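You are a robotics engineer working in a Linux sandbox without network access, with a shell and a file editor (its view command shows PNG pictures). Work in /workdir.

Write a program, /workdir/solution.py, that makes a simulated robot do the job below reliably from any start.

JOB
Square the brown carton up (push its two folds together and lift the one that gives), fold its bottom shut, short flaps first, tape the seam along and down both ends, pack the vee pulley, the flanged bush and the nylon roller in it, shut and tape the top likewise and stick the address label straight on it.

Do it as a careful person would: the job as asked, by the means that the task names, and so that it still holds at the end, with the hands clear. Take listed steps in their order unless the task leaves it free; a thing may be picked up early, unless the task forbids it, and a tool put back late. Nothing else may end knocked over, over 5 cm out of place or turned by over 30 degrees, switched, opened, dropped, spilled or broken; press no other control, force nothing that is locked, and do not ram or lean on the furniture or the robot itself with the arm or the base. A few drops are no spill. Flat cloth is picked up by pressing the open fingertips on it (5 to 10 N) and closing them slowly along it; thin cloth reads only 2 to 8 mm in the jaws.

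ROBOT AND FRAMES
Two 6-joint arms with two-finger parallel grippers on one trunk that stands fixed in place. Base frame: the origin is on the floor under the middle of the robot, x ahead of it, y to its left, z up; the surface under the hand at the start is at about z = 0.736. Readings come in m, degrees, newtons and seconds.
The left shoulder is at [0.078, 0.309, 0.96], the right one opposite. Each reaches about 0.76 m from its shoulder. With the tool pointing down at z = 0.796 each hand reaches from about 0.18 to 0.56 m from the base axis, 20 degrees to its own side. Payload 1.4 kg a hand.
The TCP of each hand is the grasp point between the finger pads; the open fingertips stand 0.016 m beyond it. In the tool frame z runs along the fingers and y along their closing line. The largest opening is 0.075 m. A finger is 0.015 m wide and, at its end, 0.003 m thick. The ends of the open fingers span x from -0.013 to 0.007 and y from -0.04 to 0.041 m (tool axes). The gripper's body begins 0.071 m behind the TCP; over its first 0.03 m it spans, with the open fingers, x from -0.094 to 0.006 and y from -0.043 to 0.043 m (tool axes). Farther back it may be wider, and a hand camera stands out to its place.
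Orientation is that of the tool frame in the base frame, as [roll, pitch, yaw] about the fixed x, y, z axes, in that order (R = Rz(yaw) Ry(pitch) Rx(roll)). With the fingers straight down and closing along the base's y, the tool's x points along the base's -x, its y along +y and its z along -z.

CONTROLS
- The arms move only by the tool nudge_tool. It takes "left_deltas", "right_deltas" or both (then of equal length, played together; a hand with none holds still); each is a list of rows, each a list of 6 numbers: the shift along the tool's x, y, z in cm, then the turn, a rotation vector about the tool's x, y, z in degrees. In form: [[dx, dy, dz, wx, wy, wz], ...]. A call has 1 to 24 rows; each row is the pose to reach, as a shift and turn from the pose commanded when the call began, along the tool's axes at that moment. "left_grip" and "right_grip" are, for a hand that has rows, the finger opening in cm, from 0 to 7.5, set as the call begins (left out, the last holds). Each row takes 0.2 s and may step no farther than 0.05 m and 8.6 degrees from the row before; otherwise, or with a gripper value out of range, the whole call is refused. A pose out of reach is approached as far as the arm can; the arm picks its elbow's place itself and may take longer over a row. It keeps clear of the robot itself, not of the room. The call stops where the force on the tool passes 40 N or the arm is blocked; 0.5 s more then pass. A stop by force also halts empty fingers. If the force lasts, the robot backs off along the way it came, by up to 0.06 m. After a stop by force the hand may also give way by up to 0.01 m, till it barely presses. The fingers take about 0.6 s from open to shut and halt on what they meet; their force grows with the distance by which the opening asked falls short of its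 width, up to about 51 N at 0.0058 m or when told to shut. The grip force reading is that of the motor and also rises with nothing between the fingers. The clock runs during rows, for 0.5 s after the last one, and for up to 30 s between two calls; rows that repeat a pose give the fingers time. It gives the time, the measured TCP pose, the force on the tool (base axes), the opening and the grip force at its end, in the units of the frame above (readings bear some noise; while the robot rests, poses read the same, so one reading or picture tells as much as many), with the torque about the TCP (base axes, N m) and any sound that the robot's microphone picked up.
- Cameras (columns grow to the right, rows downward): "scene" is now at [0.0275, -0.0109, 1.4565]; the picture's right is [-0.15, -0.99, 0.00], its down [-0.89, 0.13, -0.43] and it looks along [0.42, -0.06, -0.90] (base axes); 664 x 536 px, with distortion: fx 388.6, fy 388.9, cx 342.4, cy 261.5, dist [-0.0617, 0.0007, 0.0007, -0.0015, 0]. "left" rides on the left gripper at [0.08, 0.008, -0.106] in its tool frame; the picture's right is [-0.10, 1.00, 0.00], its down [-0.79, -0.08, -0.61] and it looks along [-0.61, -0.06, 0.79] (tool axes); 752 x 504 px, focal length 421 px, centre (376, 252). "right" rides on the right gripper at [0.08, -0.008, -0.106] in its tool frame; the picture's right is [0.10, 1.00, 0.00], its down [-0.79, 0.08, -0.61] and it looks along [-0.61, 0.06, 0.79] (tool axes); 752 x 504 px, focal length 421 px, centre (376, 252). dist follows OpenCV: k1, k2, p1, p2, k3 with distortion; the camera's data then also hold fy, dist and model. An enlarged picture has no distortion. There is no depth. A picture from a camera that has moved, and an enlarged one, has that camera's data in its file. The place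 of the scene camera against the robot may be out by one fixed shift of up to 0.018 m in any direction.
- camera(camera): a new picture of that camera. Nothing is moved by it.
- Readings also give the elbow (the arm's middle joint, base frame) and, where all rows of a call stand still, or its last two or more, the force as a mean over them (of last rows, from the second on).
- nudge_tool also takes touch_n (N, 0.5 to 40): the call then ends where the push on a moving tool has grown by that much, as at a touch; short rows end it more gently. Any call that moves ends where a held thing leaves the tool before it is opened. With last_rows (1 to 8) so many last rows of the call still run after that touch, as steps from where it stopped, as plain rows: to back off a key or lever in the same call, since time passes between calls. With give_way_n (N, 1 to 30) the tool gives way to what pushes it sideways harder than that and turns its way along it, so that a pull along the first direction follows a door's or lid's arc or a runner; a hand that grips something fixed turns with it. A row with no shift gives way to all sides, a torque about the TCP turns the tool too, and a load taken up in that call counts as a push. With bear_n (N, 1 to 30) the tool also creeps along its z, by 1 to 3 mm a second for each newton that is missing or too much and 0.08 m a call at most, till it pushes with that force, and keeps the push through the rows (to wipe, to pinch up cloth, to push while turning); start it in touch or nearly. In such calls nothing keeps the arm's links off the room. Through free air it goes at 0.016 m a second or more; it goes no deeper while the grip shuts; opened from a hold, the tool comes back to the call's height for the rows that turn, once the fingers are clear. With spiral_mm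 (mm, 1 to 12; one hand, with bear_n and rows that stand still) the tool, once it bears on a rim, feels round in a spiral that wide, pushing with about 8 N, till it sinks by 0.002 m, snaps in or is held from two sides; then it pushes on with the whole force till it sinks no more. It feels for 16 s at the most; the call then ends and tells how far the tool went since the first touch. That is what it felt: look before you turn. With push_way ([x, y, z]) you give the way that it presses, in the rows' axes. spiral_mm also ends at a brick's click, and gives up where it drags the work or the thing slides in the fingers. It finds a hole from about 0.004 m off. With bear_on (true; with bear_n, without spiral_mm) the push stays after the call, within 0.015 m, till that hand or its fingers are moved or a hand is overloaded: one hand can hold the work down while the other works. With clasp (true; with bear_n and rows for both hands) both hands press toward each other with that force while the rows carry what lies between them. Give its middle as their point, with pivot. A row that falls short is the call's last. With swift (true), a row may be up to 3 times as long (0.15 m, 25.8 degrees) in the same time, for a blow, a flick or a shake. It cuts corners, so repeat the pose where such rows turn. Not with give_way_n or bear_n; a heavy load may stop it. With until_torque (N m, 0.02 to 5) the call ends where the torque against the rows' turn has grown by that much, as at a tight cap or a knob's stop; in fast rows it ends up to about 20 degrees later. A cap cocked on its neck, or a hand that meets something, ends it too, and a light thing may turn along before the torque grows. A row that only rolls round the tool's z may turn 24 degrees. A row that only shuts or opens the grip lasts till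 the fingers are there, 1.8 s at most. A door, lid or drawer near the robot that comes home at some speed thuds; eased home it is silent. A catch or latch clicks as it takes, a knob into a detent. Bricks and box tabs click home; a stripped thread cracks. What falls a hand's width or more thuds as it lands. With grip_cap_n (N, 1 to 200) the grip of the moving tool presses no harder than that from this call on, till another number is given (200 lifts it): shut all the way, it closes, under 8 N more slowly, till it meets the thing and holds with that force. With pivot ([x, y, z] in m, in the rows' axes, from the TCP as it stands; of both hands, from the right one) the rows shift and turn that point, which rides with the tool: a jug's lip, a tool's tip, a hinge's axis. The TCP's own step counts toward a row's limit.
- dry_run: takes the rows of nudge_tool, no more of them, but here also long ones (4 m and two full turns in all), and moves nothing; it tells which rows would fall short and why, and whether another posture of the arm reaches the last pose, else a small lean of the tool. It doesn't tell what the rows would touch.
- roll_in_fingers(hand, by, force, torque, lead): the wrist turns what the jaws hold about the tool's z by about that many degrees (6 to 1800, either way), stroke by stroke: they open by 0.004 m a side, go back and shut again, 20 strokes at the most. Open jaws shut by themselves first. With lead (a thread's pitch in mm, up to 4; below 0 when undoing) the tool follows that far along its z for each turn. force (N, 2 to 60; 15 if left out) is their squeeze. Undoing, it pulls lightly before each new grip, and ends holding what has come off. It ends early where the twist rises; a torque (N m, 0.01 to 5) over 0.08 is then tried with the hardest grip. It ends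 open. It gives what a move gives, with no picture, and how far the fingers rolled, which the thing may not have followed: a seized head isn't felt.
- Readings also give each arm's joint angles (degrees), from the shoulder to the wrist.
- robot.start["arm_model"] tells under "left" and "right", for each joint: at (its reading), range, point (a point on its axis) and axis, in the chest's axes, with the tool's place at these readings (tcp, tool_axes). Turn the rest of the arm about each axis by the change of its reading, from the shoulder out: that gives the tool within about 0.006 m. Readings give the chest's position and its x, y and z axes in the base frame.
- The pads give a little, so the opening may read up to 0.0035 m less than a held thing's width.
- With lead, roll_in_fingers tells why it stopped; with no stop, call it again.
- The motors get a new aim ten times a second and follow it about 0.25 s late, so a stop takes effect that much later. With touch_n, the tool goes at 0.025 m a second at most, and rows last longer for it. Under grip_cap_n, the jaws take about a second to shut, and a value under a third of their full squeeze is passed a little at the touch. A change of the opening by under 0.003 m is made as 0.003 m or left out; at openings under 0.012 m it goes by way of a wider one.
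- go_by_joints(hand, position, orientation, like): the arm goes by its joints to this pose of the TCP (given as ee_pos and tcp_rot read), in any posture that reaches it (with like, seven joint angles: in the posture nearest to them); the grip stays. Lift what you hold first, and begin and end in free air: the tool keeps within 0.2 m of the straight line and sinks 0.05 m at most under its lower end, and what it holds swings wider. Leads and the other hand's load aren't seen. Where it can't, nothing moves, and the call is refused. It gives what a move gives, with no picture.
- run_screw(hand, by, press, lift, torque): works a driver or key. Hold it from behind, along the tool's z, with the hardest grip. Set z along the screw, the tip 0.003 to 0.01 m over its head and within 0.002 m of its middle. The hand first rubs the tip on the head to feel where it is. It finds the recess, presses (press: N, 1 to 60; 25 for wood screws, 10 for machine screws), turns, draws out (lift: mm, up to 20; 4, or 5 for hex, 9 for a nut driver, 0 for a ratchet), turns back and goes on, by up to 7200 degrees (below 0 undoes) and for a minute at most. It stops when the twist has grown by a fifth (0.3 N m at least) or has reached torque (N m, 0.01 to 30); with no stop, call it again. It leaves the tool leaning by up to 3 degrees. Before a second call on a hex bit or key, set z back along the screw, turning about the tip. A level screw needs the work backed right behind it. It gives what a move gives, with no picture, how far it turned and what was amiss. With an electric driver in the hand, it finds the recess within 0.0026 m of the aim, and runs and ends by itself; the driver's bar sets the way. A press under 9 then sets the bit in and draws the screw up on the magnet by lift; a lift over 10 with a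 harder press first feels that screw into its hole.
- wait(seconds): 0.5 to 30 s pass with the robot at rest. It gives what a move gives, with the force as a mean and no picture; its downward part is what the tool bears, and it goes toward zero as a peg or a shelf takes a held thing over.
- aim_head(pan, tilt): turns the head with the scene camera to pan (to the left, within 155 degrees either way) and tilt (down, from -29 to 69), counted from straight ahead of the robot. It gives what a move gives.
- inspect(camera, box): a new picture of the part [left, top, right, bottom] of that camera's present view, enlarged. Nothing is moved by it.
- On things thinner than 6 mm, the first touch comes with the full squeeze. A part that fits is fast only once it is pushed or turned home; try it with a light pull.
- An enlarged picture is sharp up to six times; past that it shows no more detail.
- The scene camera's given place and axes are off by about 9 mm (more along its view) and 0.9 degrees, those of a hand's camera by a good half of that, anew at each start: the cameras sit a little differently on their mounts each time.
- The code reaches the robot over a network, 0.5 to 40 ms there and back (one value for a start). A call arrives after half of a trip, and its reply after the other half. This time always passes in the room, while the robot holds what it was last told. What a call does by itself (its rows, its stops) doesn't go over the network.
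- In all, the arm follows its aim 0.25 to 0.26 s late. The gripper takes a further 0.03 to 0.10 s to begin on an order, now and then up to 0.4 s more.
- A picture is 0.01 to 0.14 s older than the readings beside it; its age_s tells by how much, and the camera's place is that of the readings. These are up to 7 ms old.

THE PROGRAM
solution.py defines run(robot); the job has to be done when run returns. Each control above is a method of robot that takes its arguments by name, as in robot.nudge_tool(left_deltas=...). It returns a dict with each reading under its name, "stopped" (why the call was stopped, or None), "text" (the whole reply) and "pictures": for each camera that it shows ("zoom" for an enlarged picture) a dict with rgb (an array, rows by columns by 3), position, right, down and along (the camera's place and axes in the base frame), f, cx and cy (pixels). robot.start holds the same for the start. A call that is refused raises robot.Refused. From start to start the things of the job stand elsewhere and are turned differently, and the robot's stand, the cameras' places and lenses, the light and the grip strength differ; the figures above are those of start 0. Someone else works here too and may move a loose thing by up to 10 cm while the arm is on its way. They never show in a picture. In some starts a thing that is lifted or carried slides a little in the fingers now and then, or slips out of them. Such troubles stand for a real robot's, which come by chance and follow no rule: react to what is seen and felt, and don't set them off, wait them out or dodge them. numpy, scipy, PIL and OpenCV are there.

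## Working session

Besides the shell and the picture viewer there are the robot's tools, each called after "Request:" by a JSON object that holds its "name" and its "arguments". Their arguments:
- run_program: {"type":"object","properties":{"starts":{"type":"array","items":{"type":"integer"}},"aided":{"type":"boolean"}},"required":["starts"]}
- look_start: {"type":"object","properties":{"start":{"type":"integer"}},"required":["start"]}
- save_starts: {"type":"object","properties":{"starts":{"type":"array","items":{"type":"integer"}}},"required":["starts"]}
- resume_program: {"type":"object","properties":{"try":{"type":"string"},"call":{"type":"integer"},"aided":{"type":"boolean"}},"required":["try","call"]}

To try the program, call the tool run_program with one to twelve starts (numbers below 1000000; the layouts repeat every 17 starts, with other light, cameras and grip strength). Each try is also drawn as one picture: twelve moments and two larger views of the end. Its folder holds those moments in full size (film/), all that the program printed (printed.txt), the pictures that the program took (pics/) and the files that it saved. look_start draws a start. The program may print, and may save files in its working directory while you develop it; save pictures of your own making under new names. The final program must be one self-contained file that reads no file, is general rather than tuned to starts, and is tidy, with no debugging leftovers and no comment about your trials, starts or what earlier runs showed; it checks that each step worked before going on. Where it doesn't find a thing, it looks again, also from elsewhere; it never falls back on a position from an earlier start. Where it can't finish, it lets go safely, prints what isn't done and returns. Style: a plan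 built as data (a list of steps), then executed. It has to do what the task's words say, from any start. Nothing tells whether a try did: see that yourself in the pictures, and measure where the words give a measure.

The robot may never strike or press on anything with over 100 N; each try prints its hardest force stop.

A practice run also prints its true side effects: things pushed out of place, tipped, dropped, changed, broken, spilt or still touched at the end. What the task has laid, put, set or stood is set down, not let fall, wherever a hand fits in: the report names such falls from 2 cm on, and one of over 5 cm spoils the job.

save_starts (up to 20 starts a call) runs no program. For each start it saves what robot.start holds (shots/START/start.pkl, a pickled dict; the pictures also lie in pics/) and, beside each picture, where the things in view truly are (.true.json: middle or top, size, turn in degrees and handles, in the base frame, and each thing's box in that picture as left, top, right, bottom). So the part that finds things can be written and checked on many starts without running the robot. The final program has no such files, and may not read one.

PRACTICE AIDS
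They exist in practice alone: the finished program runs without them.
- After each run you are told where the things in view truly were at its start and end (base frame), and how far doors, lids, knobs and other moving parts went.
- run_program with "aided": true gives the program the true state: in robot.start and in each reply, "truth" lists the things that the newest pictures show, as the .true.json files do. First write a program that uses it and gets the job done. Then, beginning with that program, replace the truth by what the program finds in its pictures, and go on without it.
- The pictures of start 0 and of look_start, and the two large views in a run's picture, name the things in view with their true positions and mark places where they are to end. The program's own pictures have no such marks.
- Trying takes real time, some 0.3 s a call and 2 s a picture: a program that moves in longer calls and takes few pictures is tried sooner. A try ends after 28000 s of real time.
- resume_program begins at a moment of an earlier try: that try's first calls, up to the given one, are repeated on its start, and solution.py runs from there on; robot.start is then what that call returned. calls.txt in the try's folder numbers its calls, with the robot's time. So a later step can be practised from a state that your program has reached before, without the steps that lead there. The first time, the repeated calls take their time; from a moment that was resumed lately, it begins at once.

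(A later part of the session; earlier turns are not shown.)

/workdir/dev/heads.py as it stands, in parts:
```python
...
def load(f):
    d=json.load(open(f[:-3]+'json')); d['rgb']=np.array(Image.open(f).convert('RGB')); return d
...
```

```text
truly, at the end (base frame, m): brown carton middle [0.359, -0.251, 0.784], turned 137.0 degrees; nylon roller middle [0.372, -0.166, 0.758], turned -88.0 degrees; address label middle [0.433, -0.168, 0.834], turned -134.0 degrees; top nut middle [0.378, 0.557, 0.742], turned 94.0 degrees; die spring middle [0.485, 0.524, 0.76], turned -86.0 degrees; brown carton front top flap middle [0.385, -0.223, 0.833], turned to 90.2 degrees (shut 90.0, open 0.0); headed punch middle [0.571, 0.595, 0.772], turned -86.0 degrees; backing plate middle [0.468, 0.643, 0.745], turned -89.0 degrees; brown carton left top flap middle [0.459, -0.241, 0.829], turned to 90.0 degrees (shut 90.0, open 0.0); headed punch middle [0.568, 0.645, 0.772], turned -86.0 degrees; brown carton left wall middle [0.488, -0.266, 0.785], turned to 87.5 degrees (shut 90.0, open 0.0); punch block middle [0.569, 0.62, 0.749], turned -86.0 degrees; brown carton right top flap middle [0.36, -0.145, 0.829], turned to 90.0 degrees (shut 90.0, open 0.0); brown carton back top flap middle [0.433, -0.162, 0.832], turned to 90.3 degrees (shut 90.0, open 0.0)
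truly, parts that move: brown carton left bottom flap turns from 90 (shut) to 0 (open) degrees: 0 at the start, -5.6 to 158.8 on the way, 89.7 at the end; brown carton front bottom flap turns from 90 (shut) to 0 (open) degrees: 0 at the start, -0.3 to 90.5 on the way, 90 at the end; brown carton left wall turns from 90 (shut) to 0 (open) degrees: 2 at the start, 2 to 135 on the way, 87.5 at the end; brown carton back bottom flap turns from 90 (shut) to 0 (open) degrees: 0 at the start, -18.9 to 90.5 on the way, 90 at the end; brown carton back wall turns from 90 (shut) to 0 (open) degrees: 178 at the start, 45 to 178 on the way, 92.5 at the end; brown carton left top flap turns from 90 (shut) to 0 (open) degrees: 0 at the start, -0.9 to 139.8 on the way, 90 at the end; brown carton front top flap turns from 90 (shut) to 0 (open) degrees: 0 at the start, -1.5 to 90.4 on the way, 90.2 at the end; brown carton back top flap turns from 90 (shut) to 0 (open) degrees: 0 at the start, -1.2 to 90.3 on the way, 90.3 at the end
The carton is packed, taped and labelled.

start 2013: the program ran to its end; ended at 1310 s after 655 calls; force stops 0; side effects: none; picture: runs/122_start2013/film.png
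truly, at the start (base frame, m): brown carton middle [0.546, -0.172, 0.742], turned -127.0 degrees; vee pulley middle [0.346, 0.146, 0.755], turned -85.0 degrees; brown carton inside top [0.512, -0.147, 0.819], turned -127.0 degrees; flanged bush middle [0.533, 0.226, 0.756], turned 23.0 degrees; nylon roller middle [0.35, 0.004, 0.757], turned 23.0 degrees; address label middle [0.595, 0.102, 0.816], turned -92.0 degrees; brown carton back bottom flap middle [0.387, -0.241, 0.751], turned to 0.0 degrees (shut 90.0, open 0.0); brown carton right bottom flap middle [0.373, -0.267, 0.745], turned to -0.0 degrees (shut 90.0, open 0.0); brown carton front bottom flap middle [0.477, -0.12, 0.742], turned to 0.0 degrees (shut 90.0, open 0.0); brown carton left bottom flap middle [0.498, -0.099, 0.749], turned to 0.0 degrees (shut 90.0, open 0.0); top nut middle [0.434, 0.527, 0.748], turned 88.0 degrees; brown carton back wall middle [0.457, -0.292, 0.751], turned to 178.0 degrees (shut 90.0, open 0.0); brown carton left wall middle [0.564, -0.148, 0.749], turned to 2.0 degrees (shut 90.0, open 0.0); die spring middle [0.538, 0.484, 0.766], turned -92.0 degrees; strip guide middle [0.414, 0.683, 0.746], turned -86.0 degrees; brown carton back top flap middle [0.526, -0.344, 0.751], turned to 0.0 degrees (shut 90.0, open 0.0)
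truly, at the end (base frame, m): brown carton middle [0.38, -0.185, 0.79], turned 138.0 degrees; nylon roller middle [0.394, -0.101, 0.764], turned 8.0 degrees; address label middle [0.455, -0.097, 0.841], turned -132.0 degrees; top nut middle [0.434, 0.527, 0.748], turned 88.0 degrees; die spring middle [0.538, 0.484, 0.766], turned -92.0 degrees; red tape gun middle [0.479, -0.564, 0.77], turned 7.0 degrees; backing plate middle [0.531, 0.604, 0.751], turned -95.0 degrees; strip guide middle [0.414, 0.683, 0.746], turned -86.0 degrees; headed punch middle [0.63, 0.546, 0.778], turned -92.0 degrees; headed punch middle [0.631, 0.596, 0.778], turned -92.0 degrees; punch block middle [0.63, 0.571, 0.755], turned -92.0 degrees
truly, parts that move: brown carton back bottom flap turns from 90 (shut) to 0 (open) degrees: 0 at the start, -18.8 to 90.5 on the way, 90 at the end; brown carton right bottom flap turns from 90 (shut) to 0 (open) degrees: -0 at the start, -2 to 158.1 on the way, 89.7 at the end; brown carton front bottom flap turns from 90 (shut) to 0 (open) degrees: 0 at the start, -0.8 to 90.5 on the way, 90 at the end; brown carton left bottom flap turns from 90 (shut) to 0 (open) degrees: 0 at the start, -5.5 to 159.9 on the way, 89.7 at the end; brown carton back wall turns from 90 (shut) to 0 (open) degrees: 178 at the start, 45 to 178 on the way, 92.4 at the end; brown carton left wall turns from 90 (shut) to 0 (open) degrees: 2 at the start, 2 to 135 on the way, 87.6 at the end; brown carton back top flap turns from 90 (shut) to 0 (open) degrees: 0 at the start, -1.7 to 89.8 on the way, 89.8 at the end; brown carton left top flap turns from 90 (shut) to 0 (open) degrees: 0 at the start, -0.9 to 139.8 on the way, 89.9 at the end
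The carton is packed, taped and labelled.

start 2014: the program ran to its end; ended at 1342 s after 665 calls; force stops 0; side effects: none; picture: runs/122_start2014/film.png
truly, at the start (base frame, m): brown carton middle [0.426, -0.151, 0.744], turned -70.0 degrees; vee pulley middle [0.6, -0.032, 0.756], turned -5.0 degrees; brown carton inside top [0.386, -0.165, 0.821], turned -70.0 degrees; flanged bush middle [0.339, 0.172, 0.757], turned -66.0 degrees; nylon roller middle [0.383, 0.05, 0.758], turned 35.0 degrees; address label middle [0.515, 0.106, 0.817], turned -89.0 degrees; brown carton left bottom flap middle [0.338, -0.151, 0.75], turned to 0.0 degrees (shut 90.0, open 0.0); brown carton front bottom flap middle [0.344, -0.181, 0.744], turned to 0.0 degrees (shut 90.0, open 0.0); brown carton left wall middle [0.415, -0.123, 0.75], turned to 2.0 degrees (shut 90.0, open 0.0); brown carton back bottom flap middle [0.395, -0.321, 0.753], turned to 0.0 degrees (shut 90.0, open 0.0); brown carton left top flap middle [0.493, -0.095, 0.75], turned to 0.0 degrees (shut 90.0, open 0.0); brown carton front top flap middle [0.507, -0.122, 0.744], turned to 0.0 degrees (shut 90.0, open 0.0); brown carton back wall middle [0.477, -0.292, 0.753], turned to 178.0 degrees (shut 90.0, open 0.0); label feeder middle [0.548, 0.106, 0.78], turned -89.0 degrees; brown carton back top flap middle [0.558, -0.263, 0.753], turned to 0.0 degrees (shut 90.0, open 0.0); red tape gun middle [0.439, -0.491, 0.771], turned 14.0 degrees
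truly, at the end (base frame, m): brown carton middle [0.364, -0.195, 0.792], turned 133.0 degrees; nylon roller middle [0.384, -0.107, 0.765], turned 67.0 degrees; address label middle [0.439, -0.12, 0.842], turned -138.0 degrees; top nut middle [0.38, 0.518, 0.749], turned 89.0 degrees; die spring middle [0.485, 0.476, 0.767], turned -91.0 degrees; red tape gun middle [0.439, -0.495, 0.771], turned 12.0 degrees; backing plate middle [0.476, 0.596, 0.752], turned -94.0 degrees; headed punch middle [0.576, 0.54, 0.78], turned -91.0 degrees; strip guide middle [0.357, 0.673, 0.748], turned -85.0 degrees; headed punch middle [0.576, 0.59, 0.78], turned -91.0 degrees; punch block middle [0.576, 0.565, 0.756], turned -91.0 degrees; brown carton front top flap middle [0.392, -0.169, 0.84], turned to 90.2 degrees (shut 90.0, open 0.0)
truly, parts that move: brown carton left bottom flap turns from 90 (shut) to 0 (open) degrees: 0 at the start, -6.8 to 159 on the way, 89.7 at the end; brown carton front bottom flap turns from 90 (shut) to 0 (open) degrees: 0 at the start, -0.1 to 90.5 on the way, 90 at the end; brown carton left wall turns from 90 (shut) to 0 (open) degrees: 2 at the start, 2 to 135 on the way, 87.7 at the end; brown carton back bottom flap turns from 90 (shut) to 0 (open) degrees: 0 at the start, -20.7 to 90.5 on the way, 90 at the end; brown carton left top flap turns from 90 (shut) to 0 (open) degrees: 0 at the start, -1.4 to 139.8 on the way, 89.9 at the end; brown carton front top flap turns from 90 (shut) to 0 (open) degrees: 0 at the start, -0.8 to 90.3 on the way, 90.2 at the end; brown carton back wall turns from 90 (shut) to 0 (open) degrees: 178 at the start, 45 to 178 on the way, 92.3 at the end; brown carton back top flap turns from 90 (shut) to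 0 (open) degrees: 0 at the start, -2.8 to 90.1 on the way, 90.1 at the end
The carton is packed, taped and labelled.

start 2015: the program ran to its end; ended at 1272 s after 648 calls; force stops 0; side effects: none; picture: runs/122_start2015/film.png
truly, at the start (base frame, m): brown carton middle [0.456, -0.157, 0.747], turned -87.0 degrees; vee pulley middle [0.459, 0.02, 0.759], turned -88.0 degrees; brown carton inside top [0.414, -0.159, 0.824], turned -87.0 degrees; flanged bush middle [0.425, 0.202, 0.76], turned 24.0 degrees; nylon roller middle [0.511, 0.093, 0.761], turned -66.0 degrees; address label middle [0.669, 0.163, 0.82], turned -121.0 degrees; brown carton front bottom flap middle [0.369, -0.162, 0.747], turned to 0.0 degrees (shut 90.0, open 0.0); brown carton left bottom flap middle [0.372, -0.131, 0.753], turned to 0.0 degrees (shut 90.0, open 0.0); brown carton back bottom flap middle [0.378, -0.311, 0.756], turned to 0.0 degrees (shut 90.0, open 0.0); brown carton left wall middle [0.454, -0.127, 0.753], turned to 2.0 degrees (shut 90.0, open 0.0); brown carton back wall middle [0.464, -0.306, 0.756], turned to 178.0 degrees (shut 90.0, open 0.0); brown carton left top flap middle [0.536, -0.122, 0.753], turned to 0.0 degrees (shut 90.0, open 0.0); brown carton front top flap middle [0.542, -0.152, 0.747], turned to 0.0 degrees (shut 90.0, open 0.0); brown carton back top flap middle [0.551, -0.301, 0.756], turned to 0.0 degrees (shut 90.0, open 0.0); red tape gun middle [0.585, -0.505, 0.774], turned 30.0 degrees
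truly, at the end (base frame, m): brown carton middle [0.435, -0.089, 0.795], turned 142.0 degrees; nylon roller middle [0.442, -0.006, 0.768], turned -78.0 degrees; address label middle [0.501, 0.0, 0.845], turned -128.0 degrees; top nut middle [0.504, 0.527, 0.752], turned 89.0 degrees; die spring middle [0.608, 0.484, 0.77], turned -91.0 degrees; strip guide middle [0.483, 0.683, 0.751], turned -85.0 degrees; backing plate middle [0.601, 0.605, 0.755], turned -94.0 degrees; red tape gun middle [0.584, -0.509, 0.774], turned 28.0 degrees
truly, parts that move: brown carton front bottom flap turns from 90 (shut) to 0 (open) degrees: 0 at the start, -0.3 to 90.5 on the way, 90 at the end; brown carton left bottom flap turns from 90 (shut) to 0 (open) degrees: 0 at the start, -4.7 to 159.4 on the way, 89.7 at the end; brown carton back bottom flap turns from 90 (shut) to 0 (open) degrees: 0 at the start, -20.5 to 90.5 on the way, 90 at the end; brown carton left wall turns from 90 (shut) to 0 (open) degrees: 2 at the start, 2 to 135 on the way, 87.5 at the end; brown carton back wall turns from 90 (shut) to 0 (open) degrees: 178 at the start, 45 to 178 on the way, 92.5 at the end; brown carton left top flap turns from 90 (shut) to 0 (open) degrees: 0 at the start, -1.6 to 139.8 on the way, 90 at the end; brown carton front top flap turns from 90 (shut) to 0 (open) degrees: 0 at the start, -1.3 to 90.3 on the way, 90.2 at the end; brown carton back top flap turns from 90 (shut) to 0 (open) degrees: 0 at the start, -2.1 to 90.3 on the way, 90.3 at the end
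Attempt 1 to make room for the carton did not work: the fingers missed the vee pulley.
The carton is packed, taped and labelled.

start 2016: the program ran to its end; ended at 914 s after 448 calls; force stops 0; side effects: none; picture: runs/122_start2016/film.png
truly, at the start (base frame, m): brown carton middle [0.563, -0.066, 0.735], turned -19.0 degrees; vee pulley middle [0.595, 0.166, 0.748], turned 85.0 degrees; brown carton inside top [0.549, -0.106, 0.812], turned -19.0 degrees; flanged bush middle [0.335, -0.027, 0.749], turned 74.0 degrees; nylon roller middle [0.437, 0.119, 0.75], turned -67.0 degrees; address label middle [0.491, 0.286, 0.809], turned -72.0 degrees; headed punch middle [0.13, 0.601, 0.771], turned -44.0 degrees; punch block middle [0.148, 0.584, 0.748], turned -44.0 degrees; brown carton left bottom flap middle [0.507, -0.134, 0.742], turned to 0.0 degrees (shut 90.0, open 0.0); brown carton front bottom flap middle [0.535, -0.148, 0.735], turned to 0.0 degrees (shut 90.0, open 0.0); backing plate middle [0.057, 0.532, 0.744], turned -47.0 degrees; brown carton left wall middle [0.534, -0.056, 0.742], turned to 2.0 degrees (shut 90.0, open 0.0); label feeder middle [0.523, 0.296, 0.771], turned -72.0 degrees; brown carton left top flap middle [0.561, 0.022, 0.742], turned to 0.0 degrees (shut 90.0, open 0.0); brown carton front top flap middle [0.591, 0.015, 0.735], turned to 0.0 degrees (shut 90.0, open 0.0); leaflet middle [0.129, 0.883, 0.866], turned -44.0 degrees
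truly, at the end (base frame, m): vee pulley middle [0.595, 0.166, 0.748], turned 85.0 degrees; brown carton inside top [0.494, -0.361, 0.072], turned 125.0 degrees; flanged bush middle [0.348, 0.215, 0.749], turned 88.0 degrees; nylon roller middle [0.348, 0.311, 0.75], turned -1.0 degrees; address label middle [0.491, 0.286, 0.809], turned -72.0 degrees; headed punch middle [0.166, 0.567, 0.771], turned -44.0 degrees; label feeder middle [0.523, 0.296, 0.771], turned -72.0 degrees; punch block middle [0.148, 0.584, 0.748], turned -44.0 degrees
truly, parts that move: brown carton left bottom flap turns from 90 (shut) to 0 (open) degrees: 0 at the start, 0 to 0 on the way, 0 at the end; brown carton front bottom flap turns from 90 (shut) to 0 (open) degrees: 0 at the start, 0 to 0.1 on the way, 0.1 at the end; brown carton left wall turns from 90 (shut) to 0 (open) degrees: 2 at the start, 2 to 2 on the way, 2 at the end; brown carton left top flap turns from 90 (shut) to 0 (open) degrees: 0 at the start, 0 to 0 on the way, 0 at the end; brown carton front top flap turns from 90 (shut) to 0 (open) degrees: 0 at the start, 0 to 0 on the way, 0 at the end; brown carton back top flap turns from 90 (shut) to 0 (open) degrees: 0 at the start, 0 to 0 on the way, 0 at the end; brown carton back wall turns from 90 (shut) to 0 (open) degrees: 178 at the start, 178 to 178 on the way, 178 at the end; brown carton right top flap turns from 90 (shut) to 0 (open) degrees: -0 at the start, -0 to -0 on the way, -0 at the end
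Attempt 1 to push the carton's folds together and lift one did not work: the carton is not to be seen.
Attempt 2 to push the carton's folds together and lift one did not work: the carton is not to be seen.
Attempt 3 to push the carton's folds together and lift one did not work: the carton is not to be seen.
Attempt 4 to push the carton's folds together and lift one did not work: the carton is not to be seen.
Attempt 5 to push the carton's folds together and lift one did not work: the carton is not to be seen.
Attempt 6 to push the carton's folds together and lift one did not work: the carton is not to be seen.
Attempt 7 to push the carton's folds together and lift one did not work: the carton is not to be seen.
Attempt 8 to push the carton's folds together and lift one did not work: the carton is not to be seen.
Could not push the carton's folds together and lift one: the carton is not to be seen. Also not done: bend the carton open, stand it bottom up, set it square, lay the tape gun ready, fold the bottom's short flaps, fold the bottom's first long flap, fold the bottom's second long flap, tape the bottom, tip the carton on its end, tip it on its bottom, open the top wide, pack the vee pulley, pack the flanged bush, pack the nylon roller, fold the top's short flaps, fold the top's first long flap, fold the top's second long flap, tape the top, put the tape gun back, stick the label on, make sure that the label is straight.

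start 2017: the program ran to its end; ended at 1374 s after 686 calls; force stops 0; side effects: none; picture: runs/122_start2017/film.png
truly, at the start (base frame, m): brown carton middle [0.44, -0.202, 0.738], turned -104.0 degrees; vee pulley middle [0.486, -0.038, 0.75], turned -84.0 degrees; brown carton inside top [0.399, -0.192, 0.815], turned -104.0 degrees; flanged bush middle [0.332, 0.125, 0.751], turned -149.0 degrees; nylon roller middle [0.411, 0.012, 0.752], turned 162.0 degrees; address label middle [0.593, 0.066, 0.811], turned -96.0 degrees; brown carton left bottom flap middle [0.367, -0.153, 0.744], turned to 0.0 degrees (shut 90.0, open 0.0); brown carton front bottom flap middle [0.356, -0.182, 0.738], turned to 0.0 degrees (shut 90.0, open 0.0); brown carton back bottom flap middle [0.321, -0.327, 0.747], turned to 0.0 degrees (shut 90.0, open 0.0); brown carton left wall middle [0.448, -0.173, 0.744], turned to 2.0 degrees (shut 90.0, open 0.0); brown carton back wall middle [0.405, -0.348, 0.747], turned to 178.0 degrees (shut 90.0, open 0.0); label feeder middle [0.626, 0.062, 0.774], turned -96.0 degrees; brown carton left top flap middle [0.528, -0.192, 0.744], turned to 0.0 degrees (shut 90.0, open 0.0); brown carton front top flap middle [0.524, -0.222, 0.738], turned to 0.0 degrees (shut 90.0, open 0.0); brown carton back top flap middle [0.489, -0.368, 0.747], turned to 0.0 degrees (shut 90.0, open 0.0); die spring middle [0.523, 0.42, 0.761], turned -90.0 degrees
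truly, at the end (base frame, m): brown carton middle [0.374, -0.164, 0.786], turned 137.0 degrees; nylon roller middle [0.393, -0.078, 0.76], turned 161.0 degrees; address label middle [0.45, -0.08, 0.836], turned -133.0 degrees; top nut middle [0.418, 0.46, 0.743], turned 90.0 degrees; die spring middle [0.523, 0.42, 0.761], turned -90.0 degrees; strip guide middle [0.393, 0.615, 0.742], turned -84.0 degrees; backing plate middle [0.513, 0.54, 0.746], turned -93.0 degrees; red tape gun middle [0.479, -0.568, 0.765], turned 5.0 degrees; headed punch middle [0.613, 0.485, 0.774], turned -90.0 degrees; headed punch middle [0.613, 0.535, 0.774], turned -90.0 degrees; punch block middle [0.613, 0.51, 0.75], turned -90.0 degrees
truly, parts that move: brown carton left bottom flap turns from 90 (shut) to 0 (open) degrees: 0 at the start, -4.2 to 157.3 on the way, 89.7 at the end; brown carton front bottom flap turns from 90 (shut) to 0 (open) degrees: 0 at the start, -0.6 to 90.5 on the way, 90 at the end; brown carton back bottom flap turns from 90 (shut) to 0 (open) degrees: 0 at the start, -18.3 to 90.5 on the way, 90 at the end; brown carton left wall turns from 90 (shut) to 0 (open) degrees: 2 at the start, 2 to 135 on the way, 87.5 at the end; brown carton back wall turns from 90 (shut) to 0 (open) degrees: 178 at the start, 45 to 178 on the way, 92.5 at the end; brown carton left top flap turns from 90 (shut) to 0 (open) degrees: 0 at the start, -1.6 to 142.8 on the way, 90 at the end; brown carton front top flap turns from 90 (shut) to 0 (open) degrees: 0 at the start, -1.1 to 90.3 on the way, 90.2 at the end; brown carton back top flap turns from 90 (shut) to 0 (open) degrees: 0 at the start, -1.5 to 90.3 on the way, 90.3 at the end
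The carton is packed, taped and labelled.

start 2018: the program ran to its end; ended at 1338 s after 666 calls; force stops 0; side effects: none; picture: runs/122_start2018/film.png
truly, at the start (base frame, m): brown carton middle [0.52, -0.141, 0.751], turned -87.0 degrees; vee pulley middle [0.545, 0.205, 0.763], turned -44.0 degrees; brown carton inside top [0.478, -0.143, 0.828], turned -87.0 degrees; flanged bush middle [0.379, 0.166, 0.764], turned -139.0 degrees; nylon roller middle [0.642, 0.016, 0.765], turned 109.0 degrees; address label middle [0.635, 0.12, 0.824], turned -87.0 degrees; brown carton front bottom flap middle [0.433, -0.145, 0.751], turned to 0.0 degrees (shut 90.0, open 0.0); brown carton left bottom flap middle [0.436, -0.115, 0.758], turned to 0.0 degrees (shut 90.0, open 0.0); brown carton back bottom flap middle [0.441, -0.295, 0.76], turned to 0.0 degrees (shut 90.0, open 0.0); top nut middle [0.441, 0.531, 0.756], turned 93.0 degrees; brown carton left wall middle [0.518, -0.111, 0.758], turned to 2.0 degrees (shut 90.0, open 0.0); brown carton back wall middle [0.527, -0.29, 0.76], turned to 178.0 degrees (shut 90.0, open 0.0); die spring middle [0.548, 0.496, 0.774], turned -87.0 degrees; strip guide middle [0.408, 0.685, 0.755], turned -81.0 degrees; brown carton left top flap middle [0.6, -0.107, 0.758], turned to 0.0 degrees (shut 90.0, open 0.0); brown carton front top flap middle [0.606, -0.136, 0.751], turned to 0.0 degrees (shut 90.0, open 0.0)
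truly, at the end (base frame, m): brown carton middle [0.429, -0.148, 0.799], turned 147.0 degrees; nylon roller middle [0.433, -0.062, 0.772], turned 92.0 degrees; address label middle [0.486, -0.052, 0.849], turned -124.0 degrees; top nut middle [0.441, 0.531, 0.756], turned 93.0 degrees; die spring middle [0.548, 0.496, 0.774], turned -87.0 degrees; strip guide middle [0.408, 0.685, 0.755], turned -81.0 degrees; backing plate middle [0.532, 0.616, 0.759], turned -90.0 degrees; headed punch middle [0.634, 0.566, 0.787], turned -87.0 degrees; red tape gun middle [0.575, -0.551, 0.778], turned 12.0 degrees; headed punch middle [0.632, 0.616, 0.787], turned -87.0 degrees; punch block middle [0.633, 0.591, 0.763], turned -87.0 degrees
truly, parts that move: brown carton front bottom flap turns from 90 (shut) to 0 (open) degrees: 0 at the start, -0.5 to 90.6 on the way, 90 at the end; brown carton left bottom flap turns from 90 (shut) to 0 (open) degrees: 0 at the start, -5.3 to 159.6 on the way, 89.7 at the end; brown carton back bottom flap turns from 90 (shut) to 0 (open) degrees: 0 at the start, -22.9 to 90.5 on the way, 90 at the end; brown carton left wall turns from 90 (shut) to 0 (open) degrees: 2 at the start, 2 to 135 on the way, 88.3 at the end; brown carton back wall turns from 90 (shut) to 0 (open) degrees: 178 at the start, 45 to 178 on the way, 91.7 at the end; brown carton left top flap turns from 90 (shut) to 0 (open) degrees: 0 at the start, -1.4 to 139.8 on the way, 90 at the end; brown carton front top flap turns from 90 (shut) to 0 (open) degrees: 0 at the start, -1.9 to 90.4 on the way, 90.2 at the end; brown carton back top flap turns from 90 (shut) to 0 (open) degrees: 0 at the start, -0.8 to 90.3 on the way, 90.3 at the end
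Attempt 1 to make room for the carton did not work: the nylon roller has been moved.
Attempt 2 to make room for the carton did not work: the nylon roller has been moved.
The carton is packed, taped and labelled.

start 2019: the program ran to its end; ended at 1348 s after 685 calls; force stops 0; side effects: none; picture: runs/122_start2019/film.png
truly, at the start (base frame, m): brown carton middle [0.385, -0.176, 0.733], turned -78.0 degrees; vee pulley middle [0.522, 0.014, 0.746], turned -162.0 degrees; brown carton inside top [0.344, -0.185, 0.81], turned -78.0 degrees; flanged bush middle [0.355, 0.097, 0.747], turned 72.0 degrees; nylon roller middle [0.602, 0.048, 0.748], turned -131.0 degrees; address label middle [0.466, 0.186, 0.807], turned -70.0 degrees; brown carton left bottom flap middle [0.298, -0.164, 0.74], turned to 0.0 degrees (shut 90.0, open 0.0); brown carton front bottom flap middle [0.301, -0.194, 0.733], turned to 0.0 degrees (shut 90.0, open 0.0); brown carton left wall middle [0.379, -0.146, 0.74], turned to 2.0 degrees (shut 90.0, open 0.0); brown carton back bottom flap middle [0.333, -0.341, 0.743], turned to 0.0 degrees (shut 90.0, open 0.0); brown carton back wall middle [0.418, -0.322, 0.743], turned to 178.0 degrees (shut 90.0, open 0.0); brown carton left top flap middle [0.459, -0.129, 0.74], turned to 0.0 degrees (shut 90.0, open 0.0); brown carton front top flap middle [0.47, -0.157, 0.733], turned to 0.0 degrees (shut 90.0, open 0.0); label feeder middle [0.497, 0.198, 0.769], turned -70.0 degrees; brown carton back top flap middle [0.502, -0.304, 0.743], turned to 0.0 degrees (shut 90.0, open 0.0)
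truly, at the end (base frame, m): brown carton middle [0.388, -0.177, 0.782], turned 139.0 degrees; nylon roller middle [0.401, -0.089, 0.755], turned -85.0 degrees; address label middle [0.459, -0.089, 0.832], turned -130.0 degrees; die spring middle [0.45, 0.508, 0.757], turned -86.0 degrees; top nut middle [0.343, 0.54, 0.739], turned 94.0 degrees; headed punch middle [0.535, 0.579, 0.769], turned -86.0 degrees; backing plate middle [0.432, 0.627, 0.742], turned -89.0 degrees; label feeder middle [0.497, 0.197, 0.769], turned -70.0 degrees; headed punch middle [0.532, 0.629, 0.769], turned -86.0 degrees; punch block middle [0.533, 0.604, 0.746], turned -86.0 degrees; red tape gun middle [0.511, -0.58, 0.761], turned 17.0 degrees
truly, parts that move: brown carton left bottom flap turns from 90 (shut) to 0 (open) degrees: 0 at the start, -3.5 to 159.1 on the way, 89.7 at the end; brown carton front bottom flap turns from 90 (shut) to 0 (open) degrees: 0 at the start, -0.2 to 90.5 on the way, 90 at the end; brown carton left wall turns from 90 (shut) to 0 (open) degrees: 2 at the start, 2 to 135 on the way, 87.5 at the end; brown carton back bottom flap turns from 90 (shut) to 0 (open) degrees: 0 at the start, -18.4 to 90.5 on the way, 90 at the end; brown carton back wall turns from 90 (shut) to 0 (open) degrees: 178 at the start, 45 to 178 on the way, 92.5 at the end; brown carton left top flap turns from 90 (shut) to 0 (open) degrees: 0 at the start, -1.6 to 139.8 on the way, 90 at the end; brown carton front top flap turns from 90 (shut) to 0 (open) degrees: 0 at the start, -2.1 to 90.4 on the way, 90.2 at the end; brown carton back top flap turns from 90 (shut) to 0 (open) degrees: 0 at the start, -1.5 to 90.3 on the way, 90.3 at the end
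Attempt 1 to make room for the carton did not work: the vee pulley is not where it was.
The carton is packed, taped and labelled.

start 2020: the program ran to its end; ended at 1337 s after 680 calls; force stops 0; side effects: none; picture: runs/122_start2020/film.png
truly, at the start (base frame, m): brown carton middle [0.435, -0.175, 0.736], turned -84.0 degrees; vee pulley middle [0.313, 0.13, 0.749], turned -100.0 degrees; brown carton inside top [0.393, -0.18, 0.813], turned -84.0 degrees; flanged bush middle [0.455, 0.051, 0.75], turned 112.0 degrees; nylon roller middle [0.555, -0.031, 0.751], turned 145.0 degrees; address label middle [0.486, 0.188, 0.81], turned -100.0 degrees; brown carton left bottom flap middle [0.349, -0.154, 0.743], turned to 0.0 degrees (shut 90.0, open 0.0); brown carton front bottom flap middle [0.349, -0.185, 0.736], turned to 0.0 degrees (shut 90.0, open 0.0); label feeder middle [0.519, 0.183, 0.772], turned -100.0 degrees; brown carton left wall middle [0.431, -0.146, 0.743], turned to 2.0 degrees (shut 90.0, open 0.0); brown carton back bottom flap middle [0.365, -0.334, 0.746], turned to 0.0 degrees (shut 90.0, open 0.0); brown carton left top flap middle [0.513, -0.137, 0.743], turned to 0.0 degrees (shut 90.0, open 0.0); brown carton back wall middle [0.45, -0.325, 0.746], turned to 178.0 degrees (shut 90.0, open 0.0); brown carton front top flap middle [0.52, -0.166, 0.736], turned to 0.0 degrees (shut 90.0, open 0.0); brown carton back top flap middle [0.536, -0.315, 0.746], turned to 0.0 degrees (shut 90.0, open 0.0); die spring middle [0.441, 0.486, 0.76], turned -84.0 degrees
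truly, at the end (base frame, m): brown carton middle [0.399, -0.124, 0.785], turned 139.0 degrees; nylon roller middle [0.412, -0.039, 0.758], turned 112.0 degrees; address label middle [0.469, -0.035, 0.835], turned -128.0 degrees; die spring middle [0.441, 0.486, 0.76], turned -84.0 degrees; top nut middle [0.333, 0.515, 0.742], turned 96.0 degrees; headed punch middle [0.524, 0.56, 0.772], turned -84.0 degrees; backing plate middle [0.419, 0.604, 0.745], turned -87.0 degrees; headed punch middle [0.519, 0.61, 0.772], turned -84.0 degrees; punch block middle [0.522, 0.585, 0.749], turned -84.0 degrees; strip guide middle [0.292, 0.667, 0.74], turned -78.0 degrees; label feeder middle [0.519, 0.183, 0.772], turned -100.0 degrees
truly, parts that move: brown carton left bottom flap turns from 90 (shut) to 0 (open) degrees: 0 at the start, -4.6 to 157.5 on the way, 89.7 at the end; brown carton front bottom flap turns from 90 (shut) to 0 (open) degrees: 0 at the start, -0.7 to 90.5 on the way, 90 at the end; brown carton left wall turns from 90 (shut) to 0 (open) degrees: 2 at the start, 2 to 135 on the way, 87.5 at the end; brown carton back bottom flap turns from 90 (shut) to 0 (open) degrees: 0 at the start, -16.3 to 90.5 on the way, 90 at the end; brown carton left top flap turns from 90 (shut) to 0 (open) degrees: 0 at the start, -1.2 to 139.8 on the way, 90 at the end; brown carton back wall turns from 90 (shut) to 0 (open) degrees: 178 at the start, 45 to 178 on the way, 92.5 at the end; brown carton front top flap turns from 90 (shut) to 0 (open) degrees: 0 at the start, -1.5 to 90.3 on the way, 90.2 at the end; brown carton back top flap turns from 90 (shut) to 0 (open) degrees: 0 at the start, -2.2 to 90.3 on the way, 90.3 at the end
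Attempt 1 to make room for the carton did not work: the fingers missed the flanged bush.
The carton is packed, taped and labelled.
```

```bash
cd /workdir; ls runs/122_start2016 runs/122_start2016/film; ls runs/122_start2016/pics | grep png | sort -n | head -60 | tr '\n' ' '; cat src/survey.py
```

```text
runs/122_start2016:
calls.txt
film
film.png
pics
printed.txt
solution.py

runs/122_start2016/film:
00_0s.png
01_25s.png
02_68s.png
03_117s.png
04_139s.png
05_196s.png
06_323s.png
07_450s.png
08_590s.png
09_694s.png
10_816s.png
11_914s.png
000_left.png 000_right.png 000_scene.png 001_left.png 002_right.png 008_scene.png 010_scene.png 011_zoom.png 012_zoom.png 013_zoom.png 016_left.png 022_left.png 027_left.png 030_left.png 034_left.png 037_left.png 042_left.png 046_left.png 049_left.png 056_right.png 060_right.png 063_right.png 068_right.png 073_right.png 077_right.png 082_right.png 086_right.png 089_right.png 094_scene.png 096_scene.png 098_zoom.png 100_scene.png 102_scene.png 104_zoom.png 106_zoom.png 108_zoom.png 110_zoom.png 112_zoom.png 115_zoom.png 118_left.png 133_zoom.png 135_zoom.png 140_left.png 155_zoom.png 157_zoom.png 159_zoom.png 162_zoom.png 172_zoom.png 176_left.png 184_left.png 191_left.png 197_right.png 202_right.png 208_right.png 215_zoom.png 219_left.png 227_left.png 234_left.png 239_right.png 245_right.png # ---------------------------------------------------------------- looking round

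VIEWPOINTS = {
    "left": [
        [-30, -15, 140, 40, 30, 65], [10, 40, 65, 75, 80, -85], [20, 55, 65, 55, 25, 95],
        [25, 65, 35, 75, 35, 95], [30, 35, 75, 60, 100, 100], [50, 65, 25, 65, 85, 95],
        [65, 10, 130, 0, 120, -90], [75, 10, 135, 35, 155, -105], [75, 65, 40, 65, 145, -85],
    ],
    "right": [
        [-50, 40, 70, 70, 85, -95], [-40, 40, 70, 60, 90, 80], [-20, 25, 105, 70, 25, 95],
        [0, 55, 60, 60, 155, -90], [5, 10, 130, 5, 60, 100], [15, 65, 30, 75, 55, 35],
        [20, 30, 110, 25, 160, -105], [50, 45, 55, 70, 95, -100], [70, -10, 130, 70, 135, -15],
    ],
}


def find_furniture(job):
    """Find the table's edge, and the leaflet as the largest white patch within it."""
    view, colours, _ = job.eyes.sight()
    chart, bare = Chart(job.table, 0.003, x=(1.3, 0.1)), colours.bare()

    def patches(mask):
        found = chart.patches(grown(grown(view.sample(chart.points, mask.astype(np.uint8)), -5), 5))
        if not found:
            raise Failed("the table is not as expected")
        return found

    top, white = np.vstack(patches(bare)), solid(colours.white) & ~bare
    job.edge = cv2.convexHull(top[:, :2].astype(np.float32))[:, 0]
    fit = Fit(view, white & (view.outline([top]) > 0), bare)
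    paper = patches(fit.like)[0]
    front = paper[paper[:, 0] < paper[:, 0].min() + 0.15]
    guess = Leaflet([front[:, 0].min() + 0.02, (front[:, 1].min() + front[:, 1].max()) / 2, job.table])
    leaflet = job.accept("leaflet", fit, fit.best(guess.moved, [0.02, 0.02, 8]), 0.3)
    job.drawings = [view.place + view.ray(rim[:, 0]) for rim in rims((colours.warmth > 0.1) & view.outline(leaflet.hulls()))]


def calibrate(job):
    """Show the table to both hands' cameras in several postures, to learn where cameras, fingers and table truly are."""
    rig, eyes = job.rig, job.eyes
    job.park()
    eyes.aim(job.table)
    find_furniture(job)
    chart = Chart(job.table)
    above = np.zeros(chart.points.shape, np.uint8)
    for y in (0.1, -0.55, -0.2):
        view = eyes.look(np.array([0.5, y, job.table]), 0.65)
        inside = view.sample(chart.points, np.ones(view.rgb.shape[:2], np.float32)) > 0.999
        above[inside] = view.sample(chart.points)[inside]
    shots = {hand: [] for hand in rig.hands}
    for hand in rig.hands:
        for posture in VIEWPOINTS[hand.name]:
            rig.travel({hand: np.array(posture, float)}, job.room(sunk=-0.09), {hand: OPEN})
            rig.wait(0.5)
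            shots[hand].append((hand.q, eyes.picture(hand.name)))
        rig.travel({hand: job.PARKED[hand.name]}, job.room(sunk=-0.09))
    job.table = eyes.calibrate(chart, above, shots)


@also_from_the_hands
def spot_flat_carton(job, hand=None):
    """A first guess at the flat carton, from the largest brown patch on the table."""
    view, colours, _ = job.eyes.sight(hand=hand)
    chart = Chart(job.table + 0.008, 0.003, (0.85, 0.15), (0.3, -0.8))
    patches = chart.patches(grown(grown(view.sample(chart.points, (colours.brown & ~colours.orange).astype(np.uint8)), -3), 5))
    if not patches:
        raise Failed("the carton is not to be seen")
    middle, yaw, _, _ = oblong(patches[0])
    u = heading(wrap(yaw + 90, 180) - 90)
    return Carton(middle, frame(cross(u, UP), u), Carton.FLAT)


def find_things(job):
    find_furniture(job)
    job.see_carton(spot_flat_carton(job), skew=False)
    for _ in ("in the whole picture", "enlarged"):
        job.see_gun()
        job.see_label()
    for name in PARTS:
        job.see_part(name)
    job.gun_home = job.things["gun"]
    choose_places(job)


def choose_places(job):
    """Decide where the carton is to be squared up and where it is to stand, within both hands' reach and clear of what stays."""
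    fixed = Obstacles([b for name in ("leaflet", "label", "gun") for b in job.things[name].boxes()])

    def lack(points, room):
        return np.maximum(room - fixed.gaps(points).min(axis=1), 0).max()

    def flat_cost(flat):
        sheet = [[u, 0.02, n] for u in np.linspace(-0.18, 0.18, 5) for n in np.linspace(-0.123, 0.123, 5)]
        edges = flat.centre + np.array(sheet) @ flat.axes.T
        hands = flat.centre + np.array([[-0.28, 0.07, -0.08], [-0.23, 0.07, -0.08], [0.26, 0.04, -0.08], [0.26, 0.04, 0]]) @ flat.axes.T
        return 5 * lack(edges, 0.03) + 3 * lack(hands, 0.04) + np.linalg.norm(flat.centre[:2] - [0.43, -0.22]) + 0.2 * flat.u[0]

    def upright(bearing):
        foot = (job.rig.left.arm.point[0] + 0.535 * heading(bearing)) * [1, 1, 0] + job.table * UP
        return Carton(foot, turn(UP, bearing + 5)).resting(job.table)

    def upright_cost(bearing):
        carton = upright(bearing)
        hands = carton.centre + np.array([[0.24, 0, -0.03], [0.12, 0.09, -0.06], [0, 0.13, -0.06], [-0.105, 0.1, -0.06]]) @ carton.axes.T
        return lack(hands, 0.04) + 3 * max(0, 0.012 - job.inset(carton.fold(-1))) + 0.002 * abs(bearing + 45)

    centres = Chart(job.carton.centre[2], 0.01, (0.45, 0.405), (-0.17, -0.285)).points.reshape(-1, 3)
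    flats = [Carton(centre, turn(UP, yaw) @ frame(-EX, -EY), Carton.FLAT) for centre in centres for yaw in (0, 4, 8, 12)]
    job.flat, job.upright = min(flats, key=flat_cost), upright(min(range(-53, -39), key=upright_cost))
    say("places", job.flat.centre, brief(job.upright))  #D
```

View /workdir/runs/122_start2016/film.png

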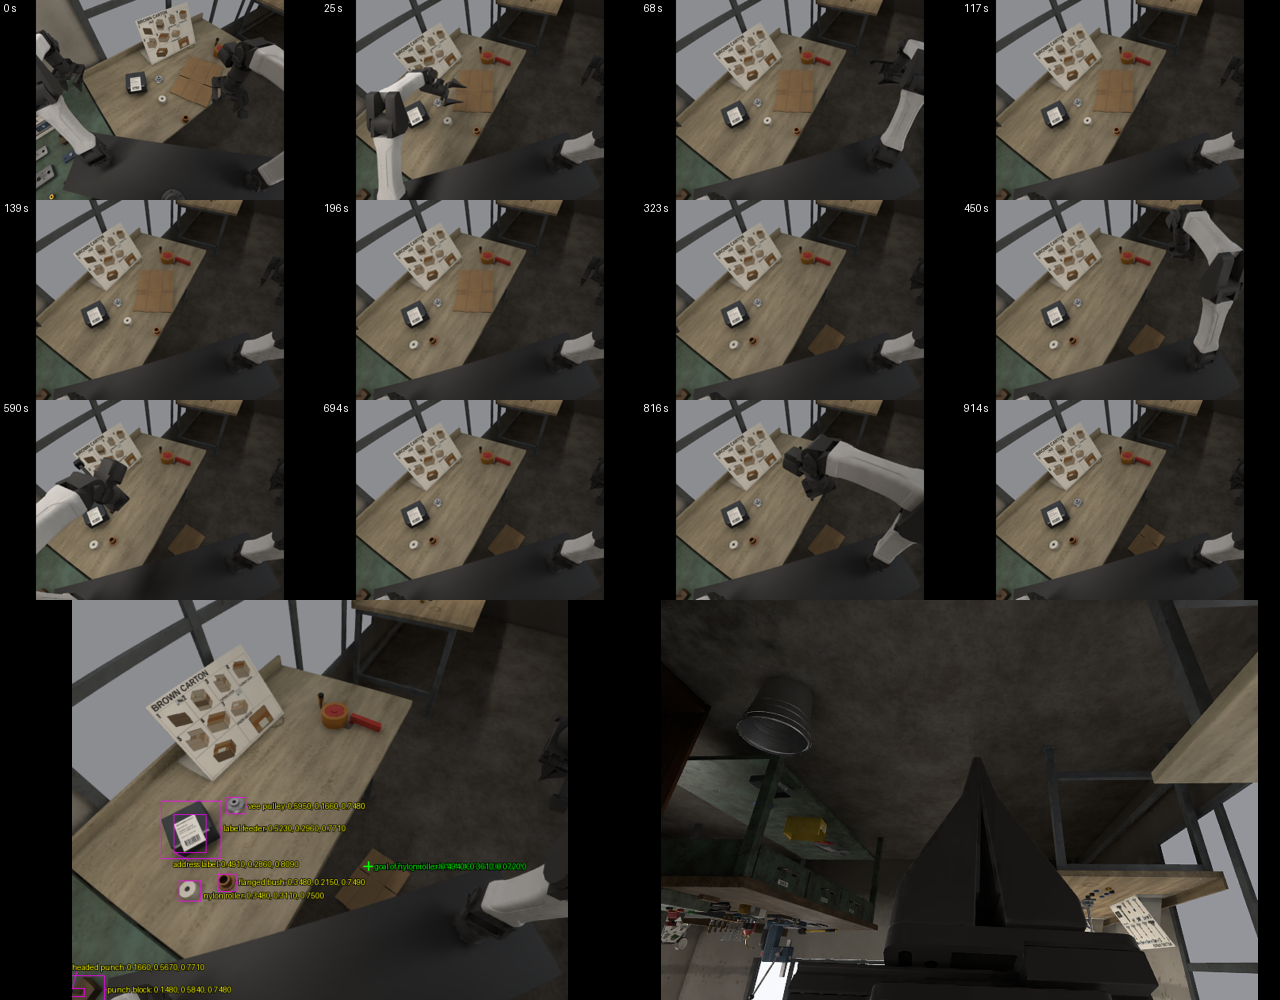

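```bash
cd /workdir && ls shots/112/pics; python - <<'EOF'
import json,glob
for s in (112,129,10,95):
    seen={}
    for f in glob.glob(f'shots/{s}/pics/*.true.json'):
        d=json.load(open(f))
        for t in (d if isinstance(d,list) else d.get('things',d)):
            seen[t['name']]=t
    for n in ('red tape gun','brown carton','address label'):
        if n in seen: print(s,{k:v for k,v in seen[n].items() if k not in('box',)})
EOF
sed -n 1,120p src/kin.py
```

```text
000_left.json
000_left.png
000_left.true.json
000_right.json
000_right.png
000_right.true.json
000_scene.json
000_scene.png
000_scene.true.json
112 {'name': 'brown carton', 'centre': [0.563, -0.066, 0.735], 'size': [0.21, 0.096, 0.004], 'yaw': -19.0, 'tilt': 0, 'foot_top_z': [0.733, 0.736]}
112 {'name': 'address label', 'centre': [0.491, 0.286, 0.808], 'size': [0.062, 0.1, 0.0], 'yaw': -72.0, 'tilt': 0, 'foot_top_z': [0.807, 0.809]}
129 {'name': 'brown carton', 'centre': [0.563, -0.066, 0.734], 'size': [0.21, 0.096, 0.004], 'yaw': -19.0, 'tilt': 0, 'foot_top_z': [0.732, 0.736]}
129 {'name': 'address label', 'centre': [0.491, 0.286, 0.807], 'size': [0.062, 0.1, 0.0], 'yaw': -72.0, 'tilt': 0, 'foot_top_z': [0.806, 0.808]}
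10 {'name': 'brown carton', 'centre': [0.444, -0.143, 0.751], 'size': [0.21, 0.096, 0.004], 'yaw': -64.0, 'tilt': 0, 'foot_top_z': [0.749, 0.752]}
10 {'name': 'address label', 'centre': [0.642, 0.157, 0.824], 'size': [0.062, 0.1, 0.0], 'yaw': -117.0, 'tilt': 0, 'foot_top_z': [0.823, 0.825]}
95 {'name': 'brown carton', 'centre': [0.444, -0.143, 0.739], 'size': [0.21, 0.096, 0.004], 'yaw': -64.0, 'tilt': 0, 'foot_top_z': [0.737, 0.74]}
95 {'name': 'address label', 'centre': [0.642, 0.157, 0.812], 'size': [0.062, 0.1, 0.0], 'yaw': -117.0, 'tilt': 0, 'foot_top_z': [0.811, 0.813]}
"""Square up, tape, pack, shut and label a carton with two arms.

The job is the list PLAN at the end of this file. Each step finds its things in the pictures, plans the arms' ways, acts and
checks the outcome. After a step that has not worked the hands clear the table, and the step is tried again.
Lengths are in metres, angles in degrees and forces in newtons.
"""

import copy
import re

import cv2
import numpy as np
from scipy.optimize import least_squares, minimize
from scipy.sparse.csgraph import dijkstra
from scipy.spatial.transform import Rotation as Rot

# ---------------------------------------------------------------- geometry

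EX, EY, UP = np.eye(3)
EZ = UP
TCP, TIP = np.zeros(3), np.array([0.002, 0.0, 0.014])
CUBE = np.array([[x, y, z] for x in (-1, 1) for y in (-1, 1) for z in (-1, 1)])
RING = np.array([[np.cos(a), np.sin(a), 0] for a in np.arange(24) * np.pi / 12])


def unit(v):
    v = np.asarray(v, float)
    return v / np.linalg.norm(v)


def cos(deg):
    return np.cos(np.radians(deg))


def sin(deg):
    return np.sin(np.radians(deg))


def heading(deg):
    return np.array([cos(deg), sin(deg), 0.0])


def azimuth(v):
    return np.degrees(np.arctan2(v[1], v[0]))


def wrap(deg, period=360):
    return (deg + period / 2) % period - period / 2


def cross(a, b):
    return a[..., [1, 2, 0]] * b[..., [2, 0, 1]] - a[..., [2, 0, 1]] * b[..., [1, 2, 0]]


def turn(axis, deg):
    """Rotation matrix about an axis."""
    x, y, z = unit(axis)
    K = np.array([[0, -z, y], [z, 0, -x], [-y, x, 0]])
    return np.eye(3) + sin(deg) * K + (1 - cos(deg)) * K @ K


def rotvec(R):
    return Rot.from_matrix(R).as_rotvec()


def tilted(degrees):
    """Rotation matrix for a rotation vector in degrees."""
    return Rot.from_rotvec(np.radians(degrees)).as_matrix()


def frame(z, x):
    """Axes with the third along z and the first as near to x as can be."""
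    z = unit(z)
    x = unit(np.asarray(x, float) - z * np.dot(x, z))
    return np.column_stack([x, cross(z, x), z])


def blend(a, b, t):
    """The pose that lies the share t of the way from pose a to pose b."""
    return a[0] + t * (b[0] - a[0]), Rot.from_rotvec(t * rotvec(b[1] @ a[1].T)).as_matrix() @ a[1]


def apart(a, b):
    """Distance (m) and angle (degrees) between two poses."""
    return np.linalg.norm(a[0] - b[0]), np.degrees(np.arccos(np.clip((np.sum(a[1] * b[1]) - 1) / 2, -1, 1)))


class Obstacles:
    """A set of rounded boxes: (centre, axes, half sizes, radius)."""

    def __init__(self, boxes):
        self.centre, self.axes, self.half, self.radius = (np.array(part, float) for part in zip(*boxes))

    def gaps(self, points):
        """The distance from each point to each box."""
        x, y, z = (np.abs(points @ axis - np.sum(self.centre.T * axis, axis=0)) - half for axis, half in zip(self.axes.T, self.half.T))
        outside = np.sqrt(np.maximum(x, 0) ** 2 + np.maximum(y, 0) ** 2 + np.maximum(z, 0) ** 2)
        return outside + np.minimum(np.maximum(np.maximum(x, y), z), 0) - self.radius

    def distance(self, points):
        """For each point, the distance to the nearest box and the way away from it."""
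        gaps = self.gaps(points)
        near = gaps.argmin(axis=1)
        local = np.einsum("pi,pij->pj", points - self.centre[near], self.axes[near])
        over = np.abs(local) - self.half[near]
        outside = np.linalg.norm(np.maximum(over, 0), axis=1, keepdims=True)
        way = np.where(outside > 0, np.maximum(over, 0) / np.maximum(outside, 1e-9), np.eye(3)[over.argmax(axis=1)])
        return gaps.min(axis=1), np.einsum("pij,pj->pi", self.axes[near], way * np.sign(local))


def box(centre, axes, half, radius=0.0):
    return centre, axes, half, radius


def ball(centre, radius):
    return centre, np.eye(3), np.zeros(3), radius


def block(low, high):
    return box(np.add(low, high) / 2, np.eye(3), np.subtract(high, low) / 2)
```

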